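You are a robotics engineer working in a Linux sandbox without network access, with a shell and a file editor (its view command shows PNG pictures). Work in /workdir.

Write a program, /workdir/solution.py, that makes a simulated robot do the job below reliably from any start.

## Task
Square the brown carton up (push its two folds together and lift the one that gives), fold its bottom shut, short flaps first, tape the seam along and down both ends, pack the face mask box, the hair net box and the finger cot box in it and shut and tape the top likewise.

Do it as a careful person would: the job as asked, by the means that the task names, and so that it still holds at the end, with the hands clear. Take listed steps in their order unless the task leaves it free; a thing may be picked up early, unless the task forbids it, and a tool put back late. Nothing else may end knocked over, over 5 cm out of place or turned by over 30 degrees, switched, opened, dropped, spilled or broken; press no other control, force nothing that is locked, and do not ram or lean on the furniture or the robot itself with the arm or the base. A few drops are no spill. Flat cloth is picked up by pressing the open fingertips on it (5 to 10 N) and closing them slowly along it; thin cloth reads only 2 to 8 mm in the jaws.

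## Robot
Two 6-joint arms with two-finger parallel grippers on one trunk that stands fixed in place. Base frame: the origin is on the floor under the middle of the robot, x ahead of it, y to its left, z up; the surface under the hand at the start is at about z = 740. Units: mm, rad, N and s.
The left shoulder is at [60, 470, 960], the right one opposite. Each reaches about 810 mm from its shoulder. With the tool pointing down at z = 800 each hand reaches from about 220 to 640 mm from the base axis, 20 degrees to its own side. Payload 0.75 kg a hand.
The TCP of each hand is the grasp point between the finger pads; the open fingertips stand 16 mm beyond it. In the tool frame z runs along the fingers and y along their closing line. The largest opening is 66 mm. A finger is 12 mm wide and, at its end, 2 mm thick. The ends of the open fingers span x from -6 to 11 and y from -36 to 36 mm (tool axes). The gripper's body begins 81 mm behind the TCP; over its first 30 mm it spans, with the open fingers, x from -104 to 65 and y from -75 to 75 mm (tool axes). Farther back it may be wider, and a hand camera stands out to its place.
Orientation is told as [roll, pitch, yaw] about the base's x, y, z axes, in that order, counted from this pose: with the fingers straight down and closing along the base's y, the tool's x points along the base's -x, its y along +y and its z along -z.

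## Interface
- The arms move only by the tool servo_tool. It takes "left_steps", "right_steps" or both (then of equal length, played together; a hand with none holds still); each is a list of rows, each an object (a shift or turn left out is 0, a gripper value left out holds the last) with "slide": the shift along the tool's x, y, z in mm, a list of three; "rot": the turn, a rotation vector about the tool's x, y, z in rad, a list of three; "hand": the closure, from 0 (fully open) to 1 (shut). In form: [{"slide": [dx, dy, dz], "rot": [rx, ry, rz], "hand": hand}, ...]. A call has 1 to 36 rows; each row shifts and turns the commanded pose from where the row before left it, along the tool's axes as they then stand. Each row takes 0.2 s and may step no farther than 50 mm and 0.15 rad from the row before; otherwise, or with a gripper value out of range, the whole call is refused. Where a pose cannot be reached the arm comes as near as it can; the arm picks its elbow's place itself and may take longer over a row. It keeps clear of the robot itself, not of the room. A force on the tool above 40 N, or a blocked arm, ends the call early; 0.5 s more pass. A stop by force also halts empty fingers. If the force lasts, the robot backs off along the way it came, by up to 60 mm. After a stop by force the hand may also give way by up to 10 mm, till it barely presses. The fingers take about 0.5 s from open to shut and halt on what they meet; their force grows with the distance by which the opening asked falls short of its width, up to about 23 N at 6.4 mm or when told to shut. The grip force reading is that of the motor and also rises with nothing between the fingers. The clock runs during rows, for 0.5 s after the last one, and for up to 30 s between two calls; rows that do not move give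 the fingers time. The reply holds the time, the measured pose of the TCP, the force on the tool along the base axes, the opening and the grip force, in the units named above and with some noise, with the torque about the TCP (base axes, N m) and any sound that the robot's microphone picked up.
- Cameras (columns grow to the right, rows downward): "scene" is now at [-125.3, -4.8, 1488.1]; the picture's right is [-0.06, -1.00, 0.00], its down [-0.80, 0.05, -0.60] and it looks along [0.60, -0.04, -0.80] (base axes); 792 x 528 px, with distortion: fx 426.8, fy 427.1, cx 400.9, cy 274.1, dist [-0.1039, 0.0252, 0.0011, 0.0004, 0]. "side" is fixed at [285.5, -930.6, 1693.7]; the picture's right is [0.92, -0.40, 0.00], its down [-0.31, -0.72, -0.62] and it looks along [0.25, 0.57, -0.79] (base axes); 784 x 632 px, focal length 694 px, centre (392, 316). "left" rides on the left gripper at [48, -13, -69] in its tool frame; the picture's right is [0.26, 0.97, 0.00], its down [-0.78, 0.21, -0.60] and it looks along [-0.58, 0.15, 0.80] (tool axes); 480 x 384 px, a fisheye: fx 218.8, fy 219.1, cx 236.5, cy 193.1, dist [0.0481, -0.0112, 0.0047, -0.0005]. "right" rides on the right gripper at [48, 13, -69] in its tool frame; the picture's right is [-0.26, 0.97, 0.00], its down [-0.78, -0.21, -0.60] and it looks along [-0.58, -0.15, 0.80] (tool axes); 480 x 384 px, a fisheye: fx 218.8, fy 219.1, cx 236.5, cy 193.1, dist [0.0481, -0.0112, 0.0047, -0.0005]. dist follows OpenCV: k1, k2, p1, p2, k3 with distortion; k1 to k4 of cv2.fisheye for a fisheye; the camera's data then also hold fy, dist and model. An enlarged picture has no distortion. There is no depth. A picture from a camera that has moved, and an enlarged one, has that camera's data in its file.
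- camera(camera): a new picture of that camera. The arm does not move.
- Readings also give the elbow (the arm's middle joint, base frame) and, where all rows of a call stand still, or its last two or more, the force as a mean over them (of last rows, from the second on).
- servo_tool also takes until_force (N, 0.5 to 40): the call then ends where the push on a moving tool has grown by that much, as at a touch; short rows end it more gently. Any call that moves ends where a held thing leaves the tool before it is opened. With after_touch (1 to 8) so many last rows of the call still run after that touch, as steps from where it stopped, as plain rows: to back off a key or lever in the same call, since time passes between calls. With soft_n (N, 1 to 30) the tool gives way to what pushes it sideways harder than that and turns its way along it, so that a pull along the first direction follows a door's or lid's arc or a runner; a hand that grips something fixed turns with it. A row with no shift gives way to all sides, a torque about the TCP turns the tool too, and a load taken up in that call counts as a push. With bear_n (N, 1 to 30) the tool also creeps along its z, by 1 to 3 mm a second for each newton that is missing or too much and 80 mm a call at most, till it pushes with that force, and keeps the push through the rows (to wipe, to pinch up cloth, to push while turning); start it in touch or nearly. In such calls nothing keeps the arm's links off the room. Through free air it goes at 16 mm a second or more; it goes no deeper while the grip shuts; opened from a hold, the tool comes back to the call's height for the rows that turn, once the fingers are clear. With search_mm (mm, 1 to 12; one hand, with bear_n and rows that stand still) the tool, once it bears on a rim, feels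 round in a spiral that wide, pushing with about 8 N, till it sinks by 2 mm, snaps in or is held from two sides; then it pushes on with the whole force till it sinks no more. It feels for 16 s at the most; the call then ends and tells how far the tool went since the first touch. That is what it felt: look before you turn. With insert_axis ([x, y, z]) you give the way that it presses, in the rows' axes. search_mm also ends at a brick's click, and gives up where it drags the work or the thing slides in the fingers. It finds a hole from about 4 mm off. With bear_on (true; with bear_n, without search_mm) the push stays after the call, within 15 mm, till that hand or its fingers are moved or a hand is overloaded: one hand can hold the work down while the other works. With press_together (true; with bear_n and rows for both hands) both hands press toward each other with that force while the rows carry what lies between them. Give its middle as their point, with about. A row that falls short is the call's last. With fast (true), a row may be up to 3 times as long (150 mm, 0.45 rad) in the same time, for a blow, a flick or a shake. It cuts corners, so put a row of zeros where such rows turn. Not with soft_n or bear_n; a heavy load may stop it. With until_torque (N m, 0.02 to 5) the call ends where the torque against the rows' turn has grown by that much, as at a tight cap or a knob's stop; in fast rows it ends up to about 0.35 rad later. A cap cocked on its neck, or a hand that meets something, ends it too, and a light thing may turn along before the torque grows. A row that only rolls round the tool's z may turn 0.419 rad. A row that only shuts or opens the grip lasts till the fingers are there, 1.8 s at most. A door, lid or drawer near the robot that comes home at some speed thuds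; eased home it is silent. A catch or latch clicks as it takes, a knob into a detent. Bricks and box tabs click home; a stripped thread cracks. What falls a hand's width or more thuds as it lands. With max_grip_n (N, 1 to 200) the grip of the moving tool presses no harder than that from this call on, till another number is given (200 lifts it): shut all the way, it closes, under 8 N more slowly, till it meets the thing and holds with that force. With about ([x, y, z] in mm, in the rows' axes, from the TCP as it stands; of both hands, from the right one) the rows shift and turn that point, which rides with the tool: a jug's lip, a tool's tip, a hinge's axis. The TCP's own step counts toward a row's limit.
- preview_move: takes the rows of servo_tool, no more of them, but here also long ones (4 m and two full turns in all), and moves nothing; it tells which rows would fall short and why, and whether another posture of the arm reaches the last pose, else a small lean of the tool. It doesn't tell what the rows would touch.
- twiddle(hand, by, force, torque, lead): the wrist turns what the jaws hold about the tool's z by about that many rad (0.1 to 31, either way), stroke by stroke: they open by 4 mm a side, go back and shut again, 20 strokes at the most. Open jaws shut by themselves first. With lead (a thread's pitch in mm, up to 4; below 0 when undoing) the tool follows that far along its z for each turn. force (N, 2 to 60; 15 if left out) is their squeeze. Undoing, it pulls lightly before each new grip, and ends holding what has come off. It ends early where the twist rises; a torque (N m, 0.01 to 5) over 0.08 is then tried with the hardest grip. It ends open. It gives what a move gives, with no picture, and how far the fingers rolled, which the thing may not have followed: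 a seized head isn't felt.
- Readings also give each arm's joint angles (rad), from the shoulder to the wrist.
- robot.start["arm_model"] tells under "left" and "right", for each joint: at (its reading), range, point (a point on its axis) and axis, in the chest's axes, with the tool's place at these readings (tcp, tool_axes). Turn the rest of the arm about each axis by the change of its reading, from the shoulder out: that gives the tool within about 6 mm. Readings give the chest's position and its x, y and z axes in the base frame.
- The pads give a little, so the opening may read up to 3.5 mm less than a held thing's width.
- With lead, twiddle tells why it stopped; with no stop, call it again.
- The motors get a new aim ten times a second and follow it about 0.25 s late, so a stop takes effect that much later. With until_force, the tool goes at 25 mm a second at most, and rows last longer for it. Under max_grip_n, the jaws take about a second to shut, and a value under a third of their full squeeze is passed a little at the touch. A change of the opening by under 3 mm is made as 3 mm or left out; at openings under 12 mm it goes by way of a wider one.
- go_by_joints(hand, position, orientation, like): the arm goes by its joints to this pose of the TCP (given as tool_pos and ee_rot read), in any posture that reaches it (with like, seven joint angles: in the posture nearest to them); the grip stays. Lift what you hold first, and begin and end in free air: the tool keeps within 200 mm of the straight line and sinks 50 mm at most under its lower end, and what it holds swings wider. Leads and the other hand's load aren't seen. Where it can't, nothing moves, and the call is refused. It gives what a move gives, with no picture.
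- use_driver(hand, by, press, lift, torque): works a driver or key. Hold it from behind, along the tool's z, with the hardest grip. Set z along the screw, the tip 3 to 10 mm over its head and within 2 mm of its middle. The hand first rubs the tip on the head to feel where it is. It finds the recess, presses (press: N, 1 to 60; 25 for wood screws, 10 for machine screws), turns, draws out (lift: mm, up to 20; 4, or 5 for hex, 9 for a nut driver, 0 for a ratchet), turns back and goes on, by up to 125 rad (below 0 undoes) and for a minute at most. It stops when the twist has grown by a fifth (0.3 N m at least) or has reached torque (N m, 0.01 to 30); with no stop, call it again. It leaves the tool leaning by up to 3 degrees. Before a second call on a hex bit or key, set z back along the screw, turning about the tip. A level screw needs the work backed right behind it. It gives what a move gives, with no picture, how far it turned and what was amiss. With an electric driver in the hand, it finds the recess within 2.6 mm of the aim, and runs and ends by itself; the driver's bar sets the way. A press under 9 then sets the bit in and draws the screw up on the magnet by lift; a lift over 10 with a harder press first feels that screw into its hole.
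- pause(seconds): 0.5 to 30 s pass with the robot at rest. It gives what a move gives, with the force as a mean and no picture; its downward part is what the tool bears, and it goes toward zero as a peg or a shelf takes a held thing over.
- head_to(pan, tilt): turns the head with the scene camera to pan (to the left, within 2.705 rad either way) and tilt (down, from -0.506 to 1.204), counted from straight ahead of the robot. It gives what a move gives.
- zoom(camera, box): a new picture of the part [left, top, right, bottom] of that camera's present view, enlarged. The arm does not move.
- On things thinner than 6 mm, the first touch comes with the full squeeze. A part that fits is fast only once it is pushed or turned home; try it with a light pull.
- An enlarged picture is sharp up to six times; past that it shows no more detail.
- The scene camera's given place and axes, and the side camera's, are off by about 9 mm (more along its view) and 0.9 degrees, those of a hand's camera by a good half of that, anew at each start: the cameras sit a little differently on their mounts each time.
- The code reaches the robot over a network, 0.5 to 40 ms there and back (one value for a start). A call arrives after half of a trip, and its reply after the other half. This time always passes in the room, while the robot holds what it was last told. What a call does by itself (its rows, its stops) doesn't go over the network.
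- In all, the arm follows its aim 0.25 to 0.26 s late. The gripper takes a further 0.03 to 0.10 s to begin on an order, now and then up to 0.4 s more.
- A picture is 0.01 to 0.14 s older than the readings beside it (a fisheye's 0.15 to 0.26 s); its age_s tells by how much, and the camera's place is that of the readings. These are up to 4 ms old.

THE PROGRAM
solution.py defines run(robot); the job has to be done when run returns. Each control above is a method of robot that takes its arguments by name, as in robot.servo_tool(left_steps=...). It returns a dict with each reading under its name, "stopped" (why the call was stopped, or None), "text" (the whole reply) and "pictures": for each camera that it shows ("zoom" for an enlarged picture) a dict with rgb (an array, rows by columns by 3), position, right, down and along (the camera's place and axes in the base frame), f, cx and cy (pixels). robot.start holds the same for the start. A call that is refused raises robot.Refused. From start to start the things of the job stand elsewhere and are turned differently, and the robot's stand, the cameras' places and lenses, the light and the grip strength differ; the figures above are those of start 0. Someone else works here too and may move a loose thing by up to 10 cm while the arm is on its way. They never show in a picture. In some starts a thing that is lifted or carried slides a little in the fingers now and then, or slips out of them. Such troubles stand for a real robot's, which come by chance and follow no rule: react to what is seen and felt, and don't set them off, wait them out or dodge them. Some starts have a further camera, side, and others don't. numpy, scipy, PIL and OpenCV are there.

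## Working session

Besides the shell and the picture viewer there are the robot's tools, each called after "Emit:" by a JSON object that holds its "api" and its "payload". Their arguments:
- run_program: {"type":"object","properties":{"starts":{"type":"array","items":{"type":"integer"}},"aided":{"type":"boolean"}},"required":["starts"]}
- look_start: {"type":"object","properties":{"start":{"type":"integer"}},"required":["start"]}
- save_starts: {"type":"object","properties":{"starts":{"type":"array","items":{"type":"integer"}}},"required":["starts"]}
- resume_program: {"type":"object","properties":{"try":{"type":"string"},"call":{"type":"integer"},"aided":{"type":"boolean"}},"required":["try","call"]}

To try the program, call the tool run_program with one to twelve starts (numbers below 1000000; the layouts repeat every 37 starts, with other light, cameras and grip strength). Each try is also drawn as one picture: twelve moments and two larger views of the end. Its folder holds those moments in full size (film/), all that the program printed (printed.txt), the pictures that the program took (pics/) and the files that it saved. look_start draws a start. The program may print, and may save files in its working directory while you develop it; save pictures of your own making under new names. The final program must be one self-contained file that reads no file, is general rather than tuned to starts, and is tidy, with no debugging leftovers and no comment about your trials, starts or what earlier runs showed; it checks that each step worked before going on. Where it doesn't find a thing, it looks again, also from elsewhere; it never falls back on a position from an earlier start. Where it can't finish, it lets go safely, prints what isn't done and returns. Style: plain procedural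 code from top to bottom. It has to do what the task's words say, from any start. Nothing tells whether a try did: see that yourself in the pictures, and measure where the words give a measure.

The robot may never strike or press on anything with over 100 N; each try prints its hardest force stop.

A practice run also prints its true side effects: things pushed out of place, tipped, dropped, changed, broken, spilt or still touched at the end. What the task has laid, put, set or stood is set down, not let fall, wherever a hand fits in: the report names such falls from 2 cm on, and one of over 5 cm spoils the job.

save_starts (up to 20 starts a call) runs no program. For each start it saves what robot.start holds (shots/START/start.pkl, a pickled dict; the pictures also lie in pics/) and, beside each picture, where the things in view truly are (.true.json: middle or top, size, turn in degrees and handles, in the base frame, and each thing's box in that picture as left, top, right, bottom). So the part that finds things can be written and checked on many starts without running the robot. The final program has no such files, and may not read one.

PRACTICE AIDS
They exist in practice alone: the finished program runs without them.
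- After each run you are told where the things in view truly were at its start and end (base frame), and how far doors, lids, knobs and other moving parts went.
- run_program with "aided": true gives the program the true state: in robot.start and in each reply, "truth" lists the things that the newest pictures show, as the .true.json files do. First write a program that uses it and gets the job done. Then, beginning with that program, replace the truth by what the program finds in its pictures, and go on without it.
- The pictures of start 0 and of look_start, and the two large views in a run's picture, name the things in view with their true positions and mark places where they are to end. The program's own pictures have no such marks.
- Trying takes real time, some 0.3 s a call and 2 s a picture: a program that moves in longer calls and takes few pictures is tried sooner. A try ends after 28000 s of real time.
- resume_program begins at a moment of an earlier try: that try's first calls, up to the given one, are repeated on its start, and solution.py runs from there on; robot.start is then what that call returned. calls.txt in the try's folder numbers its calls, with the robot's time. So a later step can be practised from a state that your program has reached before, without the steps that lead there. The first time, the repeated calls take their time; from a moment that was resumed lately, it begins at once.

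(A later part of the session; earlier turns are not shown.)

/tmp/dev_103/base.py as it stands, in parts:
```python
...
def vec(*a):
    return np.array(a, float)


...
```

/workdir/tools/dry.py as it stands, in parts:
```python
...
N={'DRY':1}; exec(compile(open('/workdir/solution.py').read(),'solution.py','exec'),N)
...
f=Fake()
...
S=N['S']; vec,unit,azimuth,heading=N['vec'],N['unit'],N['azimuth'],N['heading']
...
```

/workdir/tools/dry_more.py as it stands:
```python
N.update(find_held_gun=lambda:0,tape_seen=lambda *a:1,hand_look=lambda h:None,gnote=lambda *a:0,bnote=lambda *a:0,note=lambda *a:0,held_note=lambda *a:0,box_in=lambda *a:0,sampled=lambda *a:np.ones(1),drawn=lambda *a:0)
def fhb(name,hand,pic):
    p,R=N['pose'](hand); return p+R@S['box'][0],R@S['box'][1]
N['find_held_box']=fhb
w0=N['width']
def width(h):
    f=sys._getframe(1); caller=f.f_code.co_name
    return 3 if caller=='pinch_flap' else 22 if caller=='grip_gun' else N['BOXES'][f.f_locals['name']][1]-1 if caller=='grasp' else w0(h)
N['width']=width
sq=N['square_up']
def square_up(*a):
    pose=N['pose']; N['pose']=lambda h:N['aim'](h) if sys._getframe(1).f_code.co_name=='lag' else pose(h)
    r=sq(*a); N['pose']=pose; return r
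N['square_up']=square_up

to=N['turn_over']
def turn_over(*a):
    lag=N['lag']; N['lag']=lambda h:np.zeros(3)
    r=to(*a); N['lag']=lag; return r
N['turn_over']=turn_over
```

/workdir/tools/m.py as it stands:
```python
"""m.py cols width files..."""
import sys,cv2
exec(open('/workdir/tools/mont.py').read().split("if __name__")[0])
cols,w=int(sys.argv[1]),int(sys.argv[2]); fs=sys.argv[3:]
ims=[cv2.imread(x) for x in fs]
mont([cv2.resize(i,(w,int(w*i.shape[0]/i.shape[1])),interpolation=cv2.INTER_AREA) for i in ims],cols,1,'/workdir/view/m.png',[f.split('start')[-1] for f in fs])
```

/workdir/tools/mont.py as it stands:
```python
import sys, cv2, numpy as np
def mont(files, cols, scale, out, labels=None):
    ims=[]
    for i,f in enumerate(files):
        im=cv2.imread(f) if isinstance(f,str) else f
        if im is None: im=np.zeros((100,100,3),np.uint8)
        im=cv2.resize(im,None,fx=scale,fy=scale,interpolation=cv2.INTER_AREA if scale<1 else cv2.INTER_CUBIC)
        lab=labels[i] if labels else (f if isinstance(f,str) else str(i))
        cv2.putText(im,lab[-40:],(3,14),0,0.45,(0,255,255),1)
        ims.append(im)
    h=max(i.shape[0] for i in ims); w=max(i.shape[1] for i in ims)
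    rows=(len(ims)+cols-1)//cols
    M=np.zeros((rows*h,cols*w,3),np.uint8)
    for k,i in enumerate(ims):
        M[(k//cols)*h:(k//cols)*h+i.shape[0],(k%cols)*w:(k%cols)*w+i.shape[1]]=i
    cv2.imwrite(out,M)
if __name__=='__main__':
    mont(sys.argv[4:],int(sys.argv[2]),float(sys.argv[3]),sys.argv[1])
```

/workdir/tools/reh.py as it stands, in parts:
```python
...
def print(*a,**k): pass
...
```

```bash
cd /workdir && cat dev/s3.py
```

```text
# ---------------------------------------------------------------- the tape gun

ROLLER, BALANCE, PIVOT, SPOT = vec(105, -57, 0), vec(-60, -12, 0), vec(0, 0, 8), vec(-110, -27, 1)
HANGING = vec(-128, -27, 1, -44, 0, 0)
GUN = vec(*[(29 * cos(d), 29 * sin(d), 0, 32) for d in range(0, 360, 60)],
          (60, -40, 0, 34), (105, -50, 0, 30), (-70, -27, 0, 19), (-170, -27, 0, 19))


def gun_in_hand(grip):
    """The gun's hub and axes in the tool's frame. A grip is the spot of the handle under the pads,
    the fingers' angle to the handle, and two angles of play."""
    axes = lean(-X, 90 - grip[3]).T @ turn(Z, grip[4]) @ turn(X, grip[5])
    return PIVOT - axes @ grip[:3], axes


def hold_gun(grip):
    hub, axes = gun_in_hand(grip)
    S['grip'], S['load']['right'], S['point']['right'] = grip, (0.45, hub + axes @ BALANCE), hub + axes @ ROLLER
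    S['carried'], S['held']['right'] = 'tape gun', np.column_stack([hub + GUN[:, :3] @ axes.T, GUN[:, 3]])


def find_held_gun():
    """Measures how the gun sits in the right hand."""
    def placed(grip):
        hub, axes = gun_in_hand(grip)
        return p + R @ hub, R @ axes

    p, R = pose('right')
    pic, tried = look(around(gun_solids(*placed(S['grip'])), 50)), []
    for deg in (0, -12, 12, -26, 26):
        guess = S['grip'] * (1, 0, 1, 1, 0, 0) + (0, -27, 0, deg, 0, 0)
        tried.append(fit(pic, gun_in(pic), lambda x: drawn(pic, gun_solids(*placed(x))), guess,
                         (10, 4, 4, 6, 1.2, 2), (48, 24, 12, 6, 3), lambda x: drawn(pic, gun_covers(*placed(x)))))
        if tried[-1][2] < 0.4:
            break
    grip, _, bad = min(tried, key=lambda t: t[2]); gun_note(pic, grip, bad, placed)
    if bad > 0.6:
        raise Failed('the tape gun cannot be seen in the hand')
    hold_gun(grip)


def over_gun(place, spot=SPOT, dip=0, tilt=5, slid=0):
    """The hand's pose, leaning back by tilt, when the gun points down by dip and its nose has slid back on the table."""
    hub, axes = lying_gun(place)
    nose = vec(117, 0, TABLE - hub[2])
    return tip(hub + axes @ (nose - X * slid + turn(Y, dip) @ (spot - nose)), lean(-heading(place[2]), tilt), PIVOT)


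def raising(place):
    """The poses that raise the lying gun till it hangs nose down."""
    way = [over_gun(place, SPOT, dip, 5 + dip * 0.3, 1.2 * min(dip, 45)) for dip in (0, 15, 30, 45, 60, 75)]
    return way + [(way[-1][0] + Z * 50, R) for R in (way[-1][1], lean(-heading(place[2]), 52))]


def laying(place, grip):
    """The poses that stand the hanging gun on its nose and lower it on its side."""
    def at(dip, up=0):
        return shifted(over_gun(place, grip[:3], dip, 90 - dip - np.interp(dip, (0, 72), (88, grip[3]))), Z * up)

    return [at(82, 80), at(72, 25)] + [at(dip) for dip in (72, 58, 45, 30, 15, 5)] + [at(0, -2)]


def gun_room(place):
    """Whether a place is on the table, and how far the gun would be from the other things there, as a merit."""
    hub, axes = lying_gun(place)
    yield 1 if on_table([hub + axes @ vec(*p, 0) for p in ((-110, -50), (0, -80), (120, -90), (60, 60))]) else -9
    B = np.column_stack([hub + GUN[:, :3] @ axes.T, GUN[:, 3]])
    yield gap_to(B, [block for name, block in S['things'].items() if 'gun' not in name and name != 'table']) / 25


def gun_ground(place, poses):
    """The nearest place to which the gun can slide from the given one, and where the arm is at ease in poses(ground)."""
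    def cost(ground):
        return np.linalg.norm(place_change(place, ground) * (1, 1.3, 2.5)) / 600

    def merit(ground):
        yield from gun_room(ground)
        yield slack('right', poses(ground))[0] / 0.2
        yield 1 + min(0, slack('right', [over_gun(x) for x in np.linspace(place, ground, 7)])[0]) * 50
        yield 1 + min(min(gun_room(x)) for x in np.linspace(place, ground, 7)) - min(0, *gun_room(place))

    grounds = [vec(*place) + (x, y, yaw) for x in range(-150, 181, 30) for y in range(-180, 121, 30) for yaw in range(-165, 166, 15)]
    return best_of(grounds, cost, merit)


def tip_gun():
    """Looks how the fallen gun lies; if it stands on its roll, takes its handle and tips it back on its side plate."""
    try:
        return find_gun(0.45, free=['right'])
    except Failed:
        x = locate('tape gun', lambda x: gun_solids(*standing_gun(x)), gun_in,
                   covers=lambda x: gun_covers(*standing_gun(x)), free=['right'], most=0.5)
    (hub, axes), u = standing_gun(x), heading(x[2])
    edge = vec(*hub[:2], TABLE) - axes[:, 2] * 25
    S['things'].update({name: upright(hub, u, (60, 30, 55)) for name in gun_blocks(x)})
    way = [(edge + turn(u, deg) @ (hub + axes @ SPOT - edge), turn(u, deg) @ lean(-u, 15)) for deg in (0, 25, 50)]
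    enter('right', [backed(way[0], 90)] + way, grip=66, rest=2)
    settle('right')
    go('right', way[0], step=10)
    jaws('right', 0, max_grip_n=200)
    go('right', *way[1:], spin=0.06)
    jaws('right', 66)
    go('right', backed(way[-1], 80), step=8)
    park('right')


def grip_gun():
    """Grips the handle of the lying gun lightly from above; returns where the gun lies."""
    def hover(*_):
        enter('right', [backed(over_gun(S['place']['tape gun']), mm) for mm in (90, 0)], grip=56, rest=2)

    for _ in range(3):
        hovering(find_gun(free=['right']), find_gun, hover, 'right', ['right'])
        place = S['place']['tape gun']
        go('right', backed(over_gun(place), 45))
        settle('right')
        go('right', over_gun(place), step=10, rest=1)
        settle('right')
        jaws('right', 0, max_grip_n=8); note('gripped', ['right'])
        if 15 < width('right') < 28:
            for name in gun_blocks(place):
                del S['things'][name]
            S.setdefault('home', place)
            return place
        leave_gun(place)
    raise Failed('the tape gun was missed')


def slide_gun(start, goal, spot=SPOT):
    """Slides the gripped gun along the table."""
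    change = place_change(start, goal)
    if np.abs(change).max() > 1:
        way = [shifted(over_gun(start + change * t, spot), Z * 3) for t in np.linspace(0, 1, 7)]
        go('right', *way, over_gun(goal, spot), step=12, spin=0.06, rest=2, grip=0, max_grip_n=200); note('slid', ['right'])


def leave_gun(place):
    jaws('right', 56)
    go('right', backed(aim('right'), 90), step=15)
    S['things'].update(gun_blocks(place))
    S['place']['tape gun'] = vec(*place)


def take_gun():
    """Lifts the gun by its handle so lightly that it swings nose down, then grips it hard."""
    place = grip_gun()
    ground = gun_ground(place, raising)
    slide_gun(place, ground)
    if np.abs(ground - place).max() > 1:
        leave_gun(ground)
        ground = grip_gun()
    way = raising(ground)
    hold_gun(vec(*SPOT, 40, 0, 0))
    go('right', *way[1:-2], step=12)
    hold_gun(HANGING)
    go('right', *way[-2:], step=12, spin=0.06, rest=2)
    jaws('right', 0, max_grip_n=200); note('hard', ['right'])
    find_held_gun()


def put_gun(place):
    """Lays the gun on its side and slides it to a place, again if a look shows that it doesn't lie there."""
    ground = gun_ground(place, lambda ground: laying(ground, S['grip']))
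    enter('right', laying(ground, S['grip']), pace=0.06, rest=2)
    find_held_gun()
    way = laying(ground, S['grip'])
    go('right', *way[:2], step=20, spin=0.08)
    go('right', way[2], step=6); note('nose', ['right'])
    unload('right')
    go('right', *way[3:-1], step=12, spin=0.08)
    go('right', way[-1], step=5, rest=2); note('laid', ['right'])
    slide_gun(ground, place, S['grip'][:3])
    for _ in range(3):
        leave_gun(place)
        park('right')
        find_gun()
        if np.linalg.norm(place_change(S['place']['tape gun'], place) * (1, 1, 2)) < 25:
            return
        slide_gun(grip_gun(), place)
    leave_gun(place)


# ---------------------------------------------------------------- taping

def gun_at(c, e, s, h, dip):
    """The right hand's pose with the roller s along the seam and h above it, the handle leaning ahead by dip."""
    u, w = -Z * cos(dip) - e * sin(dip), np.cross(Z, e)
    G = np.column_stack([u, np.cross(w, u), w])
    hub, axes = gun_in_hand(S['grip'])
    return c + e * s + w * (S['aside'] - 3 * cos(dip)) + Z * (52.75 + h) - G @ (ROLLER + axes.T @ hub), G @ axes.T


def carry_gun(c, e, *stations, step=25):
    go('right', *[gun_at(c, e, *s) for s in stations], step=step, spin=0.08, rest=2)


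def stroke(c, e, start, end, dip, push, rips):
    """Rolls tape from start to end; again, harder and a little to either side, until it is heard to rip off the roll."""
    way, off, aside = unit(end - start), -unit(vec(push @ e, push[2])) * 26, S['aside']
    for more, shift in ((1, 0), (1.2, -8), (1.2, 8), (1.4, 0), (1.3, -20), (1.3, 20)):
        S['aside'], S['heard'] = np.clip(aside + shift, -22, 22), []
        go('right', gun_at(c, e, *(start + off), dip), step=12, rest=1)
        settle('right', within=3); gnote(c, e, start + off)
        go('right', gun_at(c, e, *start, dip), step=6, rest=2, push=push * more); gnote(c, e, start)
        go('right', gun_at(c, e, *end, dip), step=4, rest=1)
        last = end + way * np.clip(lag('right') @ (e * way[0] + Z * way[1]), 0, 20)
        go('right', gun_at(c, e, *last, dip), step=4, rest=1); gnote(c, e, end)
        laid = ' '.join(S['heard']).count('rip')
        go('right', gun_at(c, e, *(last + off), dip), step=8, push=NOTHING)
        if laid >= rips:
            return
    S['aside'] = aside
    raise Failed('the tape does not stick')


def brace(c, e):
    """Presses the left fingertips on the back flap, clear of the gun's way, so that the carton doesn't slide."""
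    a = np.cross(Z, e)
    at = tip(c - e * 80 + a * 65 + Z * 55, lean(-e * cos(40) + a * sin(40), 52))
    travel('left', shifted(at, Z * 30), grip=24)
    settle('left')
    go('left', at, step=6, rest=2, push=-Z * 21); note('brace', ['left'])


def back_up(c, e):
    """Stands the left fingertips against the left wall, so that the carton doesn't give way to a push on the right one."""
    at = tip(c - e * 123 + Z * 22, lean(-e, 65))
    travel('left', shifted(at, -e * 35), grip=64)
    settle('left')
    go('left', at, step=6, rest=1); note('backing', ['left'])


def let_up():
    go('left', shifted(aim('left'), Z * 35), step=8, push=NOTHING)


def tack(c, e):
    """Joins the long flaps by a short strip, so that the left hand can leave the seam."""
    enter('right', [gun_at(c, e, *s) for s in ((200, 70, 25), (-35, 55, 45), (95, 4, 45))], pace=0.06)
    carry_gun(c, e, (-35, 55, 45))
    find_held_gun()
    stroke(c, e, vec(-40, 4), vec(85, 4), 45, -Z * 5, 3)
    S['tacked'] = True


def lay_strip(c, e):
    """Lays one strip up the left wall, along the seam and down the right wall."""
    enter('right', [gun_at(c, e, *s) for s in ((60, 130, 30), (-100, 70, 0), (-165, -30, -8))], pace=0.06, rest=2)
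    find_held_gun()
    let_up()
    brace(c, e)
    carry_gun(c, e, (-100, 70, 0), (-165, 45, -8), (-165, -34, -8), step=20)
    stroke(c, e, vec(-124, -33), vec(-124, 3), -8, e * 9, 2)
    carry_gun(c, e, (-155, 0, -8), (-150, 34, 0), step=12)
    stroke(c, e, vec(-104, 11), vec(118, 11), 10, -Z * 5, 6)
    carry_gun(c, e, (130, 42, 30), (145, 42, 84), step=20)
    let_up()
    back_up(c, e)
    find_held_gun()
    carry_gun(c, e, (160, 25, 84), step=12)
    stroke(c, e, vec(133, -6), vec(133, -42), 84, -e * 10, 2)
    carry_gun(c, e, (240, -10, 50), (260, 40, 20), step=20)
    go('left', backed(aim('left'), 50), step=12)


def tape_seen(pic, start, along, across, length):
    """Whether a picture shows tape all along a line on the carton: its tint differs from that of the card on either side."""
    P = start + np.arange(4, length, 2)[:, None, None] * along + np.arange(-64, 65, 2)[:, None] * across
    colour = cv2.blur(np.log(sampled(pic, pic['smooth'], P) + 5), (1, 7))
    colour -= 0.7 * colour.mean(2, keepdims=True)
    middle, sides = np.median(colour[:, 25:40], 1), [np.median(colour[:, k:k + 10], 1) for k in (0, 55)]
    unlike = np.min([np.linalg.norm(middle - side, axis=1) for side in sides], axis=0); tape_note(pic, P[::2, ::2], unlike * 10)
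    return unlike.min() > 0.04


def is_taped(z):
    """Looks whether tape lies along the seam and down both end walls."""
    park(*HANDS)
    c, e, _, _ = find_standing(z, [90] * 4)
    a, top = np.cross(Z, e), c + Z * 53
    seen = [tape_seen(look(corners(upright(top, e, (130, 95, 5)))), top - e * 120, e, a, 236)]
    for h in HANDS:
        n = -e * SIDE[h]
        travel(h, tip(top + n * 225 + Z * 50, lean(n, 55)), grip=66, rest=3)
        seen.append(tape_seen(hand_look(h), top + n * 123.5 - Z * 4, -Z, a, 46))
    return all(seen)


def tape(z, rest, aside):
    """Tapes the shut end, on which the left hand presses till it is tacked, and lays the gun down."""
    if not S['tacked']:
        go('left', aim('left'), rest=1, push=-Z * 16)
    check_hands()
    if holding('right'):
        go('right', shifted(aim('right'), Z * 70), step=12, push=NOTHING)
        put_gun(S[rest])
    withdraw('right')
    if 'tape gun' in S['fallen']:
        tip_gun()
    c, e, _, _ = find_standing(z, [90] * 4, free=['right'])
    S['things']['carton'], S['aside'] = upright(vec(*c[:2], TABLE), e, (126, 90, z + 55 - TABLE)), aside
    take_gun()
    if not S['tacked']:
        tack(c, e)
    lay_strip(c, e)
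    put_gun(S[rest])
    if not is_taped(z):
        raise Failed('the tape does not lie along the seam and down both ends')
```

```bash
cd /workdir && cat >> tools/dry_more.py <<'E'

if os.environ.get('OFF'):
    OFF=vec(*map(float,os.environ['OFF'].split(',')))
    for nm in ('stand_up','flip'):
        def wrap(f):
            def g(*a):
                f(*a); S['place']['carton']=S['place']['carton']+OFF
            return g
        N[nm]=wrap(N[nm])
E
for o in "0,-8,4" "12,-14,5" "-14,-14,-4" "12,-14,-5"; do (OFF=$o SHOW='FAILED,AGAIN,PLAN work' OMP_NUM_THREADS=1 python3 tools/dry.py 17 > /tmp/o_$o.txt 2>&1 &) ; done; sleep 75; for o in "0,-8,4" "12,-14,5" "-14,-14,-4" "12,-14,-5"; do echo "== $o"; cut -c1-200 /tmp/o_$o.txt | head -8; done; sed -n 88,170p runs/104_start165/notes.txt | grep -i "tape\|rip\|AGAIN\|brace\|backing" | cut -c1-200 | head -30
```

```text
== 0,-8,4
6 PLAN work [375 -275 -68] cost0.84 [1. 0.9 1. ]
27 PLAN work [375 -275 -68] cost0.84 [1. 0.9 1. ]
93 AGAIN the left hand cannot reach [267. -257. 999.] [1.33 1.03 0.31 -0.15 0.87 0.23] None
104 AGAIN the left hand cannot reach [267. -257. 999.] [1.33 1.03 0.31 -0.15 0.87 0.23] None
115 FAILED the left hand cannot reach [267. -257. 999.] [1.33 1.03 0.31 -0.15 0.87 0.23] None
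dry ok 121 calls 245 s
== 12,-14,5
6 PLAN work [375 -275 -68] cost0.84 [1. 0.9 1. ]
27 PLAN work [375 -275 -68] cost0.84 [1. 0.9 1. ]
90 AGAIN the left hand cannot reach [267. -242. 1029.] [1.33 0.87 0.5 -0.17 0.84 0.26] None
96 AGAIN the left hand cannot reach [267. -242. 1029.] [1.33 0.87 0.5 -0.17 0.84 0.26] None
102 FAILED the left hand cannot reach [267. -242. 1029.] [1.33 0.87 0.5 -0.17 0.84 0.26] None
dry ok 106 calls 232 s
== -14,-14,-4
6 PLAN work [375 -275 -68] cost0.84 [1. 0.9 1. ]
27 PLAN work [375 -275 -68] cost0.84 [1. 0.9 1. ]
172 AGAIN the left hand cannot reach [402. -183. 973.]
193 AGAIN the left hand cannot reach [402. -183. 973.]
214 AGAIN the left hand cannot reach [402. -183. 973.]
234 FAILED the left hand cannot reach [402. -183. 973.]
dry ok 239 calls 417 s
== 12,-14,-5
6 PLAN work [375 -275 -68] cost0.84 [1. 0.9 1. ]
27 PLAN work [375 -275 -68] cost0.84 [1. 0.9 1. ]
93 AGAIN the left hand cannot reach [283. -246. 999.] [1.27 1.04 0.32 0. 0.83 -0.01] None
104 AGAIN the left hand cannot reach [283. -246. 999.] [1.27 1.04 0.32 0. 0.83 -0.01] None
115 FAILED the left hand cannot reach [283. -246. 999.] [1.27 1.04 0.32 0. 0.83 -0.01] None
dry ok 121 calls 244 s
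293 SEEN tape gun [460 -642 19] bad0.23 d0.4
295 SEEN tape gun right [458 -642 19] bad0.37 d0.9 err[12. 4.]
305 gripped c[363 -278 876] yaw-65 sh88 B90/90/90/90 T-0/-/3/-0 | r p[364 -705 778] e[2 -1 0] r0.3 F[-2 1 0] w22
[rip]
[rip, rip, rip, rip, rip]
[rip]
326 brace c[364 -278 876] yaw-65 sh88 B90/90/90/90 T-0/-/2/-0 | l p[405 -164 945] e[-2 -1 3] r0.3 F[0 -1 19] w24
[rip]
[rip]
[rip]
[rip, rip, rip, rip]
[rip, rip, rip, rip]
349 backing c[365 -278 876] yaw-65 sh88 B90/90/90/90 T-0/-/2/0 | l p[321 -149 910] e[-2 0 3] r0.5 F[-2 6 1] w64
[rip]
[rip, rip]
370 SEEN tape gun [450 -663 20] bad0.29 d0.5
377 TAPE 112 82 86 94 111 130 150 171 197 215 233 258 279 300 315 335 362 min 82
381 TAPE 557 552 543 528 518 516 513 500 506 505 510 504 493 438 370 292 212 150 77 28 11 min 11
383 TAPE 520 519 520 517 512 510 510 512 515 515 517 521 525 527 528 528 529 530 530 530 530 min 510
383 AGAIN the tape does not lie along the seam and down both ends
389 SEEN tape gun [449 -663 20] bad0.32 d0.5
391 SEEN tape gun right [448 -663 20] bad0.43 d0.9 err[12. 5.]
396 gripped c[365 -277 876] yaw-64 sh88 B90/90/90/90 T-0/-/1/0 | r p[352 -724 776] e[-1 3 -2] r0.4 F[-2 0 1] w22
406 brace c[365 -277 876] yaw-64 sh88 B90/90/90/90 T-0/-/1/0 | l p[395 -163 944] e[-5 0 2] r1.1 F[-4 6 20] w24
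[rip]
[rip]
[rip]
[rip, rip, rip, rip]
[rip, rip, rip, rip]
428 backing c[365 -277 876] yaw-64 sh88 B90/90/90/90 T-0/-/1/0 | l p[312 -153 909] e[-4 -1 2] r0.8 F[-4 4 3] w64
```

```bash
cd /workdir && grep -n "TAPE" runs/104_start165/notes.txt | cut -c1-140; ls runs/104_start165/ov_* | tr '\n' ' ' | sed 's/runs.104_start165.//g' | fold -w 200 | tail -8; sed -n 108,122p runs/104_start165/notes.txt | cut -c1-200
```

```text
129:377 TAPE 112 82 86 94 111 130 150 171 197 215 233 258 279 300 315 335 362 min 82
130:381 TAPE 557 552 543 528 518 516 513 500 506 505 510 504 493 438 370 292 212 150 77 28 11 min 11
131:383 TAPE 520 519 520 517 512 510 510 512 515 515 517 521 525 527 528 528 529 530 530 530 530 min 510
165:459 TAPE 121 88 85 89 105 125 141 162 187 215 236 255 281 306 323 342 366 min 85
166:461 TAPE 564 567 558 567 558 569 579 575 564 560 549 567 547 490 414 340 254 178 95 25 5 min 5
167:463 TAPE 499 500 499 499 498 496 495 495 496 495 493 496 498 496 498 500 504 507 509 511 512 min 493
202:554 TAPE 128 98 89 83 100 113 134 158 181 206 226 256 274 308 322 345 380 min 83
203:556 TAPE 597 589 593 590 573 561 562 570 573 564 556 558 548 527 509 487 487 507 503 488 491 min 487
204:558 TAPE 475 475 471 468 466 461 459 459 458 460 461 464 466 468 466 467 469 471 475 475 475 min 458
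344:894 TAPE 80 79 91 105 123 132 150 157 170 193 201 220 235 258 279 295 316 min 78
345:898 TAPE 320 318 317 310 308 300 306 298 292 292 315 321 323 312 269 231 228 238 222 190 166 min 166
346:900 TAPE 539 541 538 537 536 534 532 531 532 533 531 530 531 530 531 532 529 526 524 522 520 min 520
ton.jpg ov_100_carton.jpg ov_137_carton.jpg ov_139_tape.jpg ov_141_face.jpg ov_143_hair.jpg ov_145_finger.jpg ov_146_tray.jpg ov_149_carton.jpg ov_151_carton.jpg ov_153_carton.jpg ov_157_carton.jpg ov
_194_carton.jpg ov_220_carton.jpg ov_291_carton.jpg ov_293_tape.jpg ov_295_tape.jpg ov_309_gun.jpg ov_312_gun.jpg ov_319_gun.jpg ov_350_gun.jpg ov_360_gun.jpg ov_370_tape.jpg ov_376_carton.jpg ov_377_
tape.jpg ov_381_tape.jpg ov_383_tape.jpg ov_387_carton.jpg ov_389_tape.jpg ov_391_tape.jpg ov_400_gun.jpg ov_402_gun.jpg ov_429_gun.jpg ov_442_gun.jpg ov_452_tape.jpg ov_458_carton.jpg ov_459_tape.jpg
 ov_461_tape.jpg ov_463_tape.jpg ov_467_carton.jpg ov_469_tape.jpg ov_471_tape.jpg ov_486_gun.jpg ov_488_gun.jpg ov_523_gun.jpg ov_537_gun.jpg ov_547_tape.jpg ov_553_carton.jpg ov_554_tape.jpg ov_556_
tape.jpg ov_558_tape.jpg ov_564_carton.jpg ov_593_carton.jpg ov_595_hair.jpg ov_597_finger.jpg ov_599_face.jpg ov_601_face.jpg ov_616_held.jpg ov_626_carton.jpg ov_633_held.jpg ov_643_carton.jpg ov_64
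5_finger.jpg ov_647_hair.jpg ov_649_hair.jpg ov_662_held.jpg ov_673_carton.jpg ov_679_held.jpg ov_689_carton.jpg ov_691_finger.jpg ov_693_finger.jpg ov_707_held.jpg ov_717_carton.jpg ov_724_held.jpg o
v_732_carton.jpg ov_809_carton.jpg ov_811_tape.jpg ov_813_tape.jpg ov_825_gun.jpg ov_828_gun.jpg ov_835_gun.jpg ov_866_gun.jpg ov_877_gun.jpg ov_887_tape.jpg ov_893_carton.jpg ov_894_tape.jpg ov_898_t
ape.jpg ov_900_tape.jpg [rip]
[rip]
332 -124 3 > -138 -1 3 th-42 psi7 c -2 -14
335 -104 37 > -111 1 41 th-42 psi2 c -2 -14
336 -104 11 > -108 1 15 th-41 psi1 c -2 -14
[rip, rip, rip, rip]
[rip, rip, rip, rip]
339 118 11 > 115 2 15 th-42 psi1 c -2 -14
349 backing c[365 -278 876] yaw-65 sh88 B90/90/90/90 T-0/-/2/0 | l p[321 -149 910] e[-2 0 3] r0.5 F[-2 6 1] w64
350 GUN [-132 -26 0 -42 0 -1] bad0.27 true th-42 psi0 sp[-127 -24 9] rollerr[6 1 9]
352 159 -6 > 165 2 -6 th-42 psi0 c -2 -14
[rip]
353 133 -6 > 137 1 -13 th-42 psi-1 c -3 -14
[rip, rip]
355 133 -42 > 137 2 -50 th-41 psi-2 c -3 -14
```

```bash
cd /workdir && python3 tools/m.py 3 480 runs/104_start165/ov_381_tape.jpg runs/104_start165/ov_461_tape.jpg runs/104_start165/ov_556_tape.jpg; awk '$1>=326 && $1<=333 || $1>=406 && $1<=413 || $1>=492 && $1<=512' runs/104_start165/notes.txt | grep ">" | cut -c1-120; sed -n 100,109p runs/104_start165/notes.txt | cut -c1-160;  sed -n 172,186p runs/104_start165/notes.txt | cut -c1-160
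```

```text
329 -150 -33 > -151 -1 -27 th-41 psi-0 c -2 -14
330 -124 -33 > -140 -2 -36 th-42 psi6 c -2 -14
332 -124 3 > -138 -1 3 th-42 psi7 c -2 -14
409 -150 -33 > -151 4 -27 th-48 psi-0 c -3 -11
410 -124 -33 > -139 4 -37 th-48 psi7 c -3 -11
412 -124 3 > -138 7 3 th-47 psi7 c -3 -11
498 -150 -33 > -151 -12 -26 th-47 psi-0 c -3 -12
499 -124 -33 > -140 -12 -40 th-47 psi6 c -3 -12
501 -124 3 > -139 -12 3 th-48 psi8 c -3 -12
505 -104 37 > -108 -11 41 th-47 psi1 c -3 -12
506 -104 11 > -106 -14 15 th-48 psi1 c -3 -12
509 118 11 > 115 -8 15 th-47 psi1 c -3 -12
[rip]
316 85 4 > 79 1 16 th-42 psi3 c -2 -14
[snap]
319 GUN [-128 -25 1 -42 0 0] bad0.30 true th-42 psi0 sp[-122 -27 10] rollerr[6 -2 10]
326 brace c[364 -278 876] yaw-65 sh88 B90/90/90/90 T-0/-/2/-0 | l p[405 -164 945] e[-2 -1 3] r0.3 F[0 -1 19] w24
329 -150 -33 > -151 -1 -27 th-41 psi-0 c -2 -14
[rip]
330 -124 -33 > -140 -2 -36 th-42 psi6 c -2 -14
[rip]
[rip]
482 gripped c[363 -277 876] yaw-62 sh88 B90/90/90/90 T-0/-/1/0 | r p[351 -727 777] e[1 0 -1] r0.3 F[-1 0 0] w22
485 hard c[363 -277 876] yaw-62 sh88 B90/90/90/90 T-0/-/1/0 | r p[482 -678 1019] e[1 1 -5] r0.7 F[5 -4 -3] w22
486 GUN [-134 -28 -1 -47 0 0] bad0.28 true th-48 psi-0 sp[-131 -28 8] rollerr[3 -1 10]
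488 GUN [-135 -26 0 -48 0 -1] bad0.25 true th-47 psi0 sp[-130 -27 10] rollerr[5 -2 9]
495 brace c[363 -277 876] yaw-62 sh88 B90/90/90/90 T-0/-/1/0 | l p[394 -163 944] e[-2 -1 2] r0.7 F[4 -7 21] w24
498 -150 -33 > -151 -12 -26 th-47 psi-0 c -3 -12
[rip]
499 -124 -33 > -140 -12 -40 th-47 psi6 c -3 -12
[rip]
[rip]
501 -124 3 > -139 -12 3 th-48 psi8 c -3 -12
505 -104 37 > -108 -11 41 th-47 psi1 c -3 -12
[rip]
506 -104 11 > -106 -14 15 th-48 psi1 c -3 -12
[rip, rip, rip]
```

View /workdir/view/m.png

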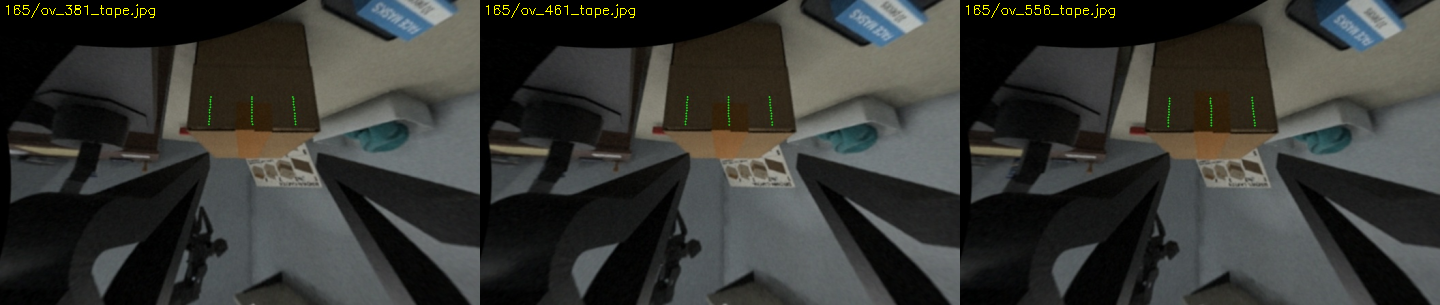

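```bash
cd /workdir && python3 - <<'E'
import glob,re
rows=[]
for f in sorted(glob.glob('runs/09[2345]_*/notes.txt')+glob.glob('runs/104*/notes.txt')):
    L=open(f).read().split('\n'); stage=0; out=[]
    for i,l in enumerate(L):
        m=re.match(r'\d+ MARK (\d+)',l)
        if m: stage=int(m.group(1))
        m=re.match(r'\d+ -124 -33 > (\S+) (\S+) (\S+)',l)
        if m: out.append('%s%s'%('B' if stage==4 else 'T',m.group(3)))
        m=re.match(r'\d+ 133 -42 > (\S+) (\S+) (\S+)',l)
        if m: out.append('r%s'%m.group(3))
        if 'AGAIN the tape does not lie' in l: out.append('AGAIN')
    print(f[5:-10].replace('start',''),' '.join(out),end=' | ')
E
```

```text
092_55 B-46 r-63 T-48 r-56 | 092_59 B-44 r-57 | 092_60 B-44 r-57 T-43 r-58 | 092_61 B-43 r-64 T-41 r-61 | 092_62 B-46 r-55 T-42 r-53 | 092_64 B-44 r-64 T-43 r-60 | 092_65 B-44 r-54 T-46 r-55 | 092_66 B-40 r-55 T-43 r-49 | 092_67 B-44 r-61 T-42 r-61 | 092_69 B-41 r-62 T-41 r-62 | 092_70 B-46 r-58 | 092_71 B-43 r-65 T-40 r-63 | 093_40 B-43 r-52 T-44 r-53 | 093_42 B-42 r-52 T-39 r-51 | 093_45 B-43 r-54 T-40 r-61 | 093_47 B-46 r-57 T-44 r-53 | 093_49 B-42 r-70 T-41 r-49 | 093_54 B-43 r-53 T-42 r-52 | 093_56 B-47 r-54 T-50 r-53 | 093_58 B-44 r-64 T-43 r-61 | 093_63 B-43 r-60 T-41 r-60 | 093_68 B-38 r-53 T-39 r-52 | 093_72 B-51 r-62 T-44 r-63 | 093_73 B-47 r-57 T-43 r-62 | 094_100 B-42 r-53 T-41 r-47 | 094_108 B-42 r-57 T-41 r-59 | 094_45 B-43 r-62 T-42 r-61 | 094_79 B-41 r-63 T-52 r-61 AGAIN T-39 r-60 | 094_84 B-47 r-64 T-43 r-60 | 094_91 B-43 r-69 T-42 r-63 AGAIN T-45 T-51 r-62 | 095_111 B-52 r-61 T-45 r-58 | 095_116 B-46 r-52 B-38 B-39 B-41 B-43 B-44 B-46 B-37 r-50 T-37 r-51 | 095_121 B-47 r-62 T-44 r-62 | 095_128 B-42 r-63 T-43 r-63 | 095_129 B-45 r-51 T-46 r-49 r-52 | 095_137 B-43 r-63 T-48 r-60 | 095_143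 B-41 r-53 T-47 r-63 | 095_145 B-42 r-51 T-41 r-52 | 104_163  | 104_165 B-36 r-50 AGAIN B-37 r-53 AGAIN B-40 r-55 T-37 r-54 | 104_166 B-44 r-65 T-45 r-63 | 
```

```bash
cd /workdir && cat runs/103_start166/printed.txt; python3 tools/m.py 3 480 runs/103_start166/pics/694_zoom.png runs/103_start166/pics/699_zoom.png runs/103_start166/pics/713_zoom.png; grep -n "GUN \[" runs/104_start166/notes.txt | cut -c1-120; tail -32 runs/103_start166/calls.txt | tr '\n' ';'
```

```text
Once more, because the tape gun cannot be seen in the hand
Once more, because the tape gun cannot be seen in the hand
Once more, because the tape gun cannot be seen in the hand
Stopped, because the tape gun cannot be seen in the hand
The right hand is not clear: the tape gun cannot be seen in the hand
Not done: taping its top, taking the hands away
94:299 GUN [-130 -27 0 -44 0 -1] bad0.32 true th-45 psi1 sp[-128 -32 -9] rollerr[1 -9 -8]
95:302 GUN [-129 -26 0 -45 0 -1] bad0.18 true th-45 psi0 sp[-126 -27 -8] rollerr[2 -2 -7]
103:310 GUN [-131 -26 1 -45 0 0] bad0.38 true th-45 psi-0 sp[-127 -27 -10] rollerr[4 -2 -8]
117:341 GUN [-135 -26 1 -45 0 -1] bad0.25 true th-46 psi-0 sp[-130 -25 -12] rollerr[5 1 -10]
124:351 GUN [-132 -26 0 -46 -1 0] bad0.38 true th-46 psi-2 sp[-131 -33 -11] rollerr[1 -3 -13]
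239:658 GUN [-134 -28 0 -49 0 0] bad0.29 true th-48 psi0 sp[-133 -33 -11] rollerr[1 -5 -12]
240:661 GUN [-134 -26 -1 -48 0 -1] bad0.26 true th-48 psi-0 sp[-132 -28 -8] rollerr[2 -2 -8]
248:668 GUN [-135 -25 -1 -47 0 -1] bad0.30 true th-48 psi-0 sp[-133 -28 -10] rollerr[2 -2 -7]
262:699 GUN [-141 -25 -1 -48 0 -1] bad0.18 true th-49 psi-0 sp[-137 -24 -13] rollerr[4 2 -11]
269:709 GUN [-138 -26 -1 -49 -1 -1] bad0.23 true th-49 psi-1 sp[-137 -31 -12] rollerr[1 -2 -9]
637 1018.9 s servo_tool;638 1021.8 s servo_tool;639 1027.3 s servo_tool;640 1030.8 s servo_tool;641 1032.0 s servo_tool;642 1032.0 s zoom;643 1033.2 s servo_tool;644 1034.9 s servo_tool;645 1036.6 s servo_tool;646 1039.0 s servo_tool;647 1039.0 s zoom;648 1040.2 s servo_tool;649 1041.8 s servo_tool;650 1043.6 s servo_tool;651 1045.3 s servo_tool;652 1045.3 s zoom;653 1046.5 s servo_tool;654 1048.2 s servo_tool;655 1049.9 s servo_tool;656 1051.7 s servo_tool;657 1051.7 s zoom;658 1053.6 s servo_tool;659 1055.3 s servo_tool;660 1057.1 s servo_tool;661 1057.1 s zoom;662 1059.0 s servo_tool;663 1060.2 s servo_tool;664 1061.7 s servo_tool;665 1062.4 s servo_tool;666 1063.2 s go_by_joints;667 1068.3 s servo_tool;668 1069.0 s go_by_joints;
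```

View /workdir/view/m.png

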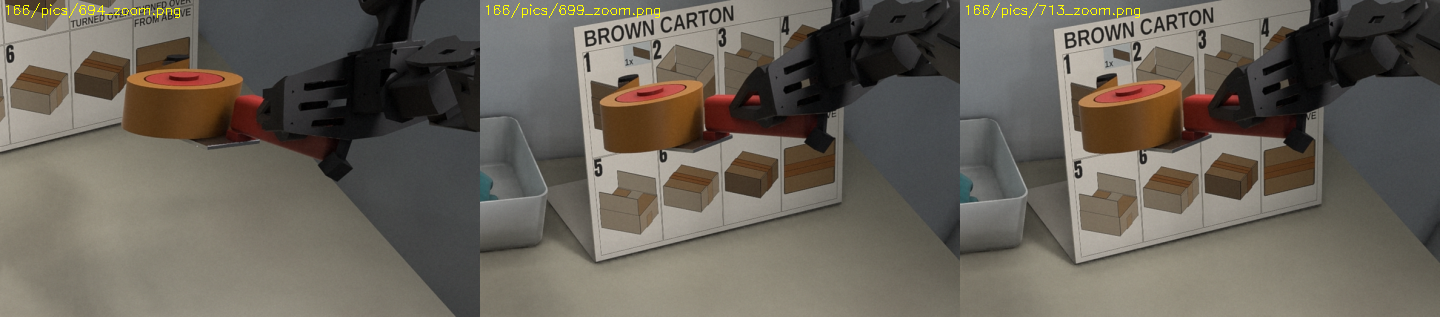

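```bash
cd /workdir && cat dev/v.py
```

```text
# ---------------------------------------------------------------- pictures

TINTS = {'card': (51, 32, 0.135), 'tape': (58, 11, 0.47), 'red': (0, 22, 0.45),
         'face mask': (224, 20, 0.33), 'hair net': (291, 30, 0.3), 'finger cot': (81, 11, 0.42)}
CORNERS = vec(*[(i, j, k) for i in (-1, 1) for j in (-1, 1) for k in (-1, 1)])


def corners(block):
    return block[0] + CORNERS * block[2] @ block[1]


def project(pic, P):
    """Pixels of base-frame points in a picture."""
    d = (P - pic['position']) @ np.array([pic['right'], pic['down'], pic['along']]).T
    xy, k = d[..., :2] / np.maximum(d[..., 2:], 5), pic.get('dist')
    if pic.get('model') == 'fisheye':
        r = np.linalg.norm(d[..., :2], axis=-1, keepdims=True) + 1e-9
        t = np.arctan2(r, d[..., 2:])
        xy = d[..., :2] / r * t * np.polyval([*k[::-1], 1], t * t)
    elif k is not None:
        xy = xy * np.polyval([k[1], k[0], 1], (xy * xy).sum(-1, keepdims=True))
    return xy * (pic['f'], pic.get('fy', pic['f'])) + (pic['cx'], pic['cy'])


def pixels(rows, columns):
    return np.dstack(np.meshgrid(np.arange(columns), np.arange(rows)))


def rays(pic, uv):
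    """Directions of the pixels of an undistorted picture."""
    return (uv - vec(pic['cx'], pic['cy'])) / pic['f'] @ np.array([pic['right'], pic['down']]) + pic['along']


def on_level(pic, uv, z):
    d = rays(pic, uv)
    return pic['position'] + d * (z - pic['position'][2]) / d[..., 2:]


def moved(pic, x):
    """A camera shifted by x[:3] and turned by x[3:] degrees."""
    R = rotm(np.radians(x[3:]))
    return dict(pic, position=pic['position'] + x[:3], **{k: R @ pic[k] for k in ('right', 'down', 'along')})


def sampled(pic, image, P):
    """An image's values at the points P, of shape (rows, columns, 3); zero outside it."""
    return cv2.remap(image, project(pic, P).astype(np.float32), None, cv2.INTER_LINEAR)


def table_grid(xs, ys, z=TABLE):
    return np.dstack([*np.meshgrid(xs, ys, indexing='ij'), np.full((len(xs), len(ys)), z)])


def table_colour(pic):
    """The colour of the table, which is the palest wide thing in view."""
    rgb = sampled(pic, pic['rgb'], table_grid(np.arange(340, 680, 8), np.arange(-750, 150, 8))).reshape(-1, 3)
    rgb = rgb[rgb[:, 2] > 25]
    return np.median(rgb[rgb[:, 2] >= np.percentile(rgb[:, 2], 80)], axis=0)


def developed(pic):
    """Adds hue, chroma and lightness against the table, and where the robot doesn't block the view."""
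    rgb = cv2.GaussianBlur(pic['rgb'].astype(np.float32), (0, 0), 1.0) / np.float32(pic['white']) + 0.05
    u, v = np.log(rgb[..., 0] / rgb[..., 1]), np.log(rgb[..., 1] / rgb[..., 2])
    pic = dict(pic, smooth=cv2.GaussianBlur(np.float32(pic['rgb']), (0, 0), 0.6),
               hue=np.degrees(np.arctan2(v, u)), chroma=np.hypot(u, v), light=rgb.max(2))
    ahead = on_level(pic, pixels(*u.shape), 865)[..., 0] - 25 * (pic['position'][0] > 0)
    arms = np.uint8(ahead < 180)
    for ball in pic['robot']:
        d = ball[:3] - pic['position']
        if d @ pic['along'] > ball[3]:
            cv2.circle(arms, np.int32(project(pic, ball[:3])), int(pic['f'] * ball[3] * np.linalg.norm(d) / (d @ pic['along']) ** 2), 1, -1)
    grey = np.uint8((pic['light'] < 0.6) & (tinted(pic, 'card') < 0.3) & (pic['chroma'] < 0.3))
    hidden = (arms & cv2.morphologyEx(grey, cv2.MORPH_OPEN, np.ones((5, 5))) > 0) | (pic['rgb'].max(2) == 0)
    pic['clear'] = 1 - cv2.dilate(np.float32(hidden | (ahead < 140)), np.ones((7, 7)))
    return pic


def bare(pic):
    """A picture without what developing added, to be kept in little memory."""
    return {key: value for key, value in pic.items() if key not in ('smooth', 'hue', 'chroma', 'light', 'clear')}


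def tinted(pic, *names):
    """How surely each pixel has one of the named colours."""
    found = 0
    for hue, spread, chroma in (TINTS[name] for name in names):
        near = np.abs((pic['hue'] - hue + 180) % 360 - 180) < spread
        found = np.maximum(found, near * np.clip((pic['chroma'] / chroma - 0.65) / 0.7, 0, 1))
    return np.float32(found)


def face_table():
    """Turns the head to the table and notes the scene camera's data and the table's colour in it."""
    take(S['robot'].head_to(pan=-0.17, tilt=0.9))
    pic = take(S['robot'].camera(camera='scene'))['pictures']['scene']
    S['white']['scene'], S['head'] = table_colour(pic), dict(pic, rgb=pic['rgb'].shape[1::-1])


def look(points):
    """An enlarged picture of the scene camera round the points."""
    u = project(S['head'], points)
    box = np.clip([u.min(0) - 8, u.max(0) + 8], [(0, 0), (60, 60)], [np.subtract(S['head']['rgb'], 60), S['head']['rgb']])
    pic = take(S['robot'].zoom(camera='scene', box=box.ravel().astype(int).tolist()))['pictures']['zoom']
    spheres = np.vstack([balls(h, joints(h), held=False) for h in HANDS]) + vec(0, 0, 0, 22)
    return developed(dict(moved(pic, S['scene']), white=S['white']['scene'], robot=spheres))


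def hand_view(hand):
    """A hand camera's picture without its distortion, centred a little ahead of the fingertips."""
    raw = take(S['robot'].camera(camera=hand))['pictures'][hand]
    p, R = read_pose(hand)
    A = frame(R @ vec(-0.3, 0, 0.95), y=-R[:, 0])
    pic = dict(position=vec(*raw['position']), right=A[:, 0], down=A[:, 1], along=A[:, 2], f=250.0, cx=352.0, cy=192.0)
    pic['rgb'] = sampled(raw, raw['rgb'], pic['position'] + rays(pic, pixels(448, 704)))
    fingers = np.vstack([np.linspace((2, s * (width(hand) / 2 + 1), 13, 9), (-2, s * (width(hand) / 2 + 15), -40, 22), 12)
                         for s in (-1, 1)])
    fingers[:, :3] = p + fingers[:, :3] @ R.T
    if hand not in S['white']:
        S['white'][hand] = table_colour(raw)
    other = HANDS[hand == 'left']
    return dict(pic, white=S['white'][hand], robot=np.vstack([fingers, balls(other, joints(other), held=False) + vec(0, 0, 0, 10)]))


def hand_camera_error(hand, q, pic, mount, bias):
    """The shift and turn of a hand's camera, at the joint readings q, that come from its mount and the joints' offsets."""
    (p0, R0), (p, R) = tool_at(hand, q), tool_at(hand, q + bias)
    return p + R @ (R0.T @ (pic['position'] - p0) + mount[:3]) - pic['position'], R @ rotm(np.radians(mount[3:])) @ R0.T


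def hand_look(hand):
    pic = developed(hand_view(hand))
    shift, R = hand_camera_error(hand, joints(hand) - S['bias'][hand], pic, S['mount'][hand], S['bias'][hand])
    return moved(pic, np.r_[shift, np.degrees(rotv(R))])


# ---------------------------------------------------------------- fitting shapes to pictures

def rim(shapes, covers):
    """Points on the outline of convex shapes, each given by its corners' pixels, where no cover hides it.
    Each point is told by two corners and its share of the way between them; the outward normals follow."""
    U, starts = np.vstack(shapes + covers), np.cumsum([0] + [len(u) for u in shapes + covers])
    hulls = [k + cv2.convexHull(np.float32(u), returnPoints=False).ravel() for k, u in zip(starts, shapes + covers)]
    normals = [(U[np.roll(h, -1)] - U[h]) @ vec((0, -1), (1, 0)) for h in hulls]
    rows = [(i, j, (k + 0.5) / count, *unit(n)) for h, normal in zip(hulls[:len(shapes)], normals)
            for i, j, n in zip(h, np.roll(h, -1), normal) for count in [min(80, int(np.linalg.norm(n) / 6 + 0.6))] for k in range(count)]
    i, j, t, n = (part.squeeze() for part in np.hsplit(np.array(rows + [(0, 0, 0, 0, 0)] * 2), [1, 2, 3]))
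    i, j, t = i.astype(int), j.astype(int), t[:, None]
    keep = n.any(1)
    for k, (h, normal) in enumerate(zip(hulls, normals)):
        for out in (0.2, 4) if k < len(shapes) else (-5, 5):
            keep &= ((U[i] + (U[j] - U[i]) * t + n * out) @ normal.T > (U[h] * normal).sum(1)).any(1)
    return i[keep], j[keep], t[keep], n[keep]


def edges(pic, seen, u, n, reach):
    """How far from each pixel u along its normal the seen patch ends (nan if it doesn't), and whether the view is clear there."""
    def along(image, steps):
        return cv2.remap(image, np.float32(u[:, None] + n[:, None] * steps[..., None]), None, cv2.INTER_LINEAR)

    w = 3 + reach // 6
    s = np.arange(-reach - w, reach + w + 1)
    total, hidden = np.cumsum(along(seen, s), 1), np.cumsum(1 - along(pic['clear'], s), 1)
    clear = hidden[:, 2 * w:] - hidden[:, :-2 * w] < 0.5
    step = (2 * total[:, w:-w] - total[:, :-2 * w] - total[:, 2 * w:]) / w * clear
    best = (step * (1 - 0.4 * np.abs(s[w:-w]) / reach)).argmax(1)
    fine = (best - reach + 0.5)[:, None] + np.arange(-4.5, 5.6, 0.5)
    rgb = along(pic['smooth'], fine)
    rise = np.maximum(np.diff((rgb * (rgb[:, -1:] - rgb[:, :1])).sum(2)), 1e-4)[:, 4:-4] ** 3
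    off = (rise * (fine[:, 4:-5] + 0.25)).sum(1) / rise.sum(1)
    return np.where(step[np.arange(len(u)), best] > 0.4, off, np.nan), clear[:, reach]


def fit(pic, seen, draw, x0, spread, reaches=(24, 12, 6, 3), covers=lambda x: []):
    """Changes x till the shapes draw(x) have the outline of what is seen; spread tells how far each number may be off.
    Returns x, the weight matrix of what the picture tells about it, and the share of the outline that disagrees."""
    x, spread = vec(*x0), vec(*spread)
    for reach in np.repeat(reaches, 2):
        i, j, t, n = rim(draw(x), covers(x))
        if len(i) < 12:
            return x, np.zeros((len(x), len(x))), 1.0
        U = np.array([np.vstack(draw(x + d)) for d in np.vstack([x * 0, np.diag(spread / 100)])])
        u = U[:, i] + (U[:, j] - U[:, i]) * t
        off, clear = edges(pic, seen, u[0], n, reach)
        J, found, off, change = ((u[1:] - u[0]) * n).sum(2).T * 100, np.isfinite(off), np.nan_to_num(off), x * 0
        for scale in (reach, reach / 2, reach / 4, reach / 4):
            left = off - J @ change
            trust = found / (1 + (left / scale) ** 2) ** 2 / (4 + reach)
            weight = J.T * trust @ J
            change = np.linalg.solve(weight + np.eye(len(x)), J.T * trust @ off - (x - x0) / spread)
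        x += change * spread
    return x, weight / np.outer(spread, spread), 1 - (found & (np.abs(left) < 3.5)).sum() / ((clear | found).sum() + 3)


def seek(pic, seen, draw, x0, z, yaws):
    """The shift along the table and the turn, of x0's first three numbers, that best lay draw(x) over what is seen."""
    small, tried = cv2.resize((seen - 0.3) * pic['clear'], None, fx=0.2, fy=0.2, interpolation=cv2.INTER_AREA), []
    h, w = small.shape
    for yaw in yaws:
        x, shape = vec(*x0[:2], x0[2] + yaw, *x0[3:]), np.zeros_like(small)
        for u in draw(x):
            cv2.fillConvexPoly(shape, cv2.convexHull(np.int32(u * 1.6 - 3)), 1, shift=3)
        _, best, _, at = cv2.minMaxLoc(cv2.matchTemplate(np.pad(small, ((h // 2,), (w // 2,))), shape, cv2.TM_CCORR))
        x[:2] = on_level(pic, project(pic, vec(*x[:2], z)) + (at - vec(w // 2, h // 2)) * 5, z)[:2]
        tried.append((best * (1 - abs(yaw) / 4000), x))
    return max(tried, key=lambda t: t[0])[1]


def drawn(pic, solids):
    return [project(pic, P) for P in solids]
```

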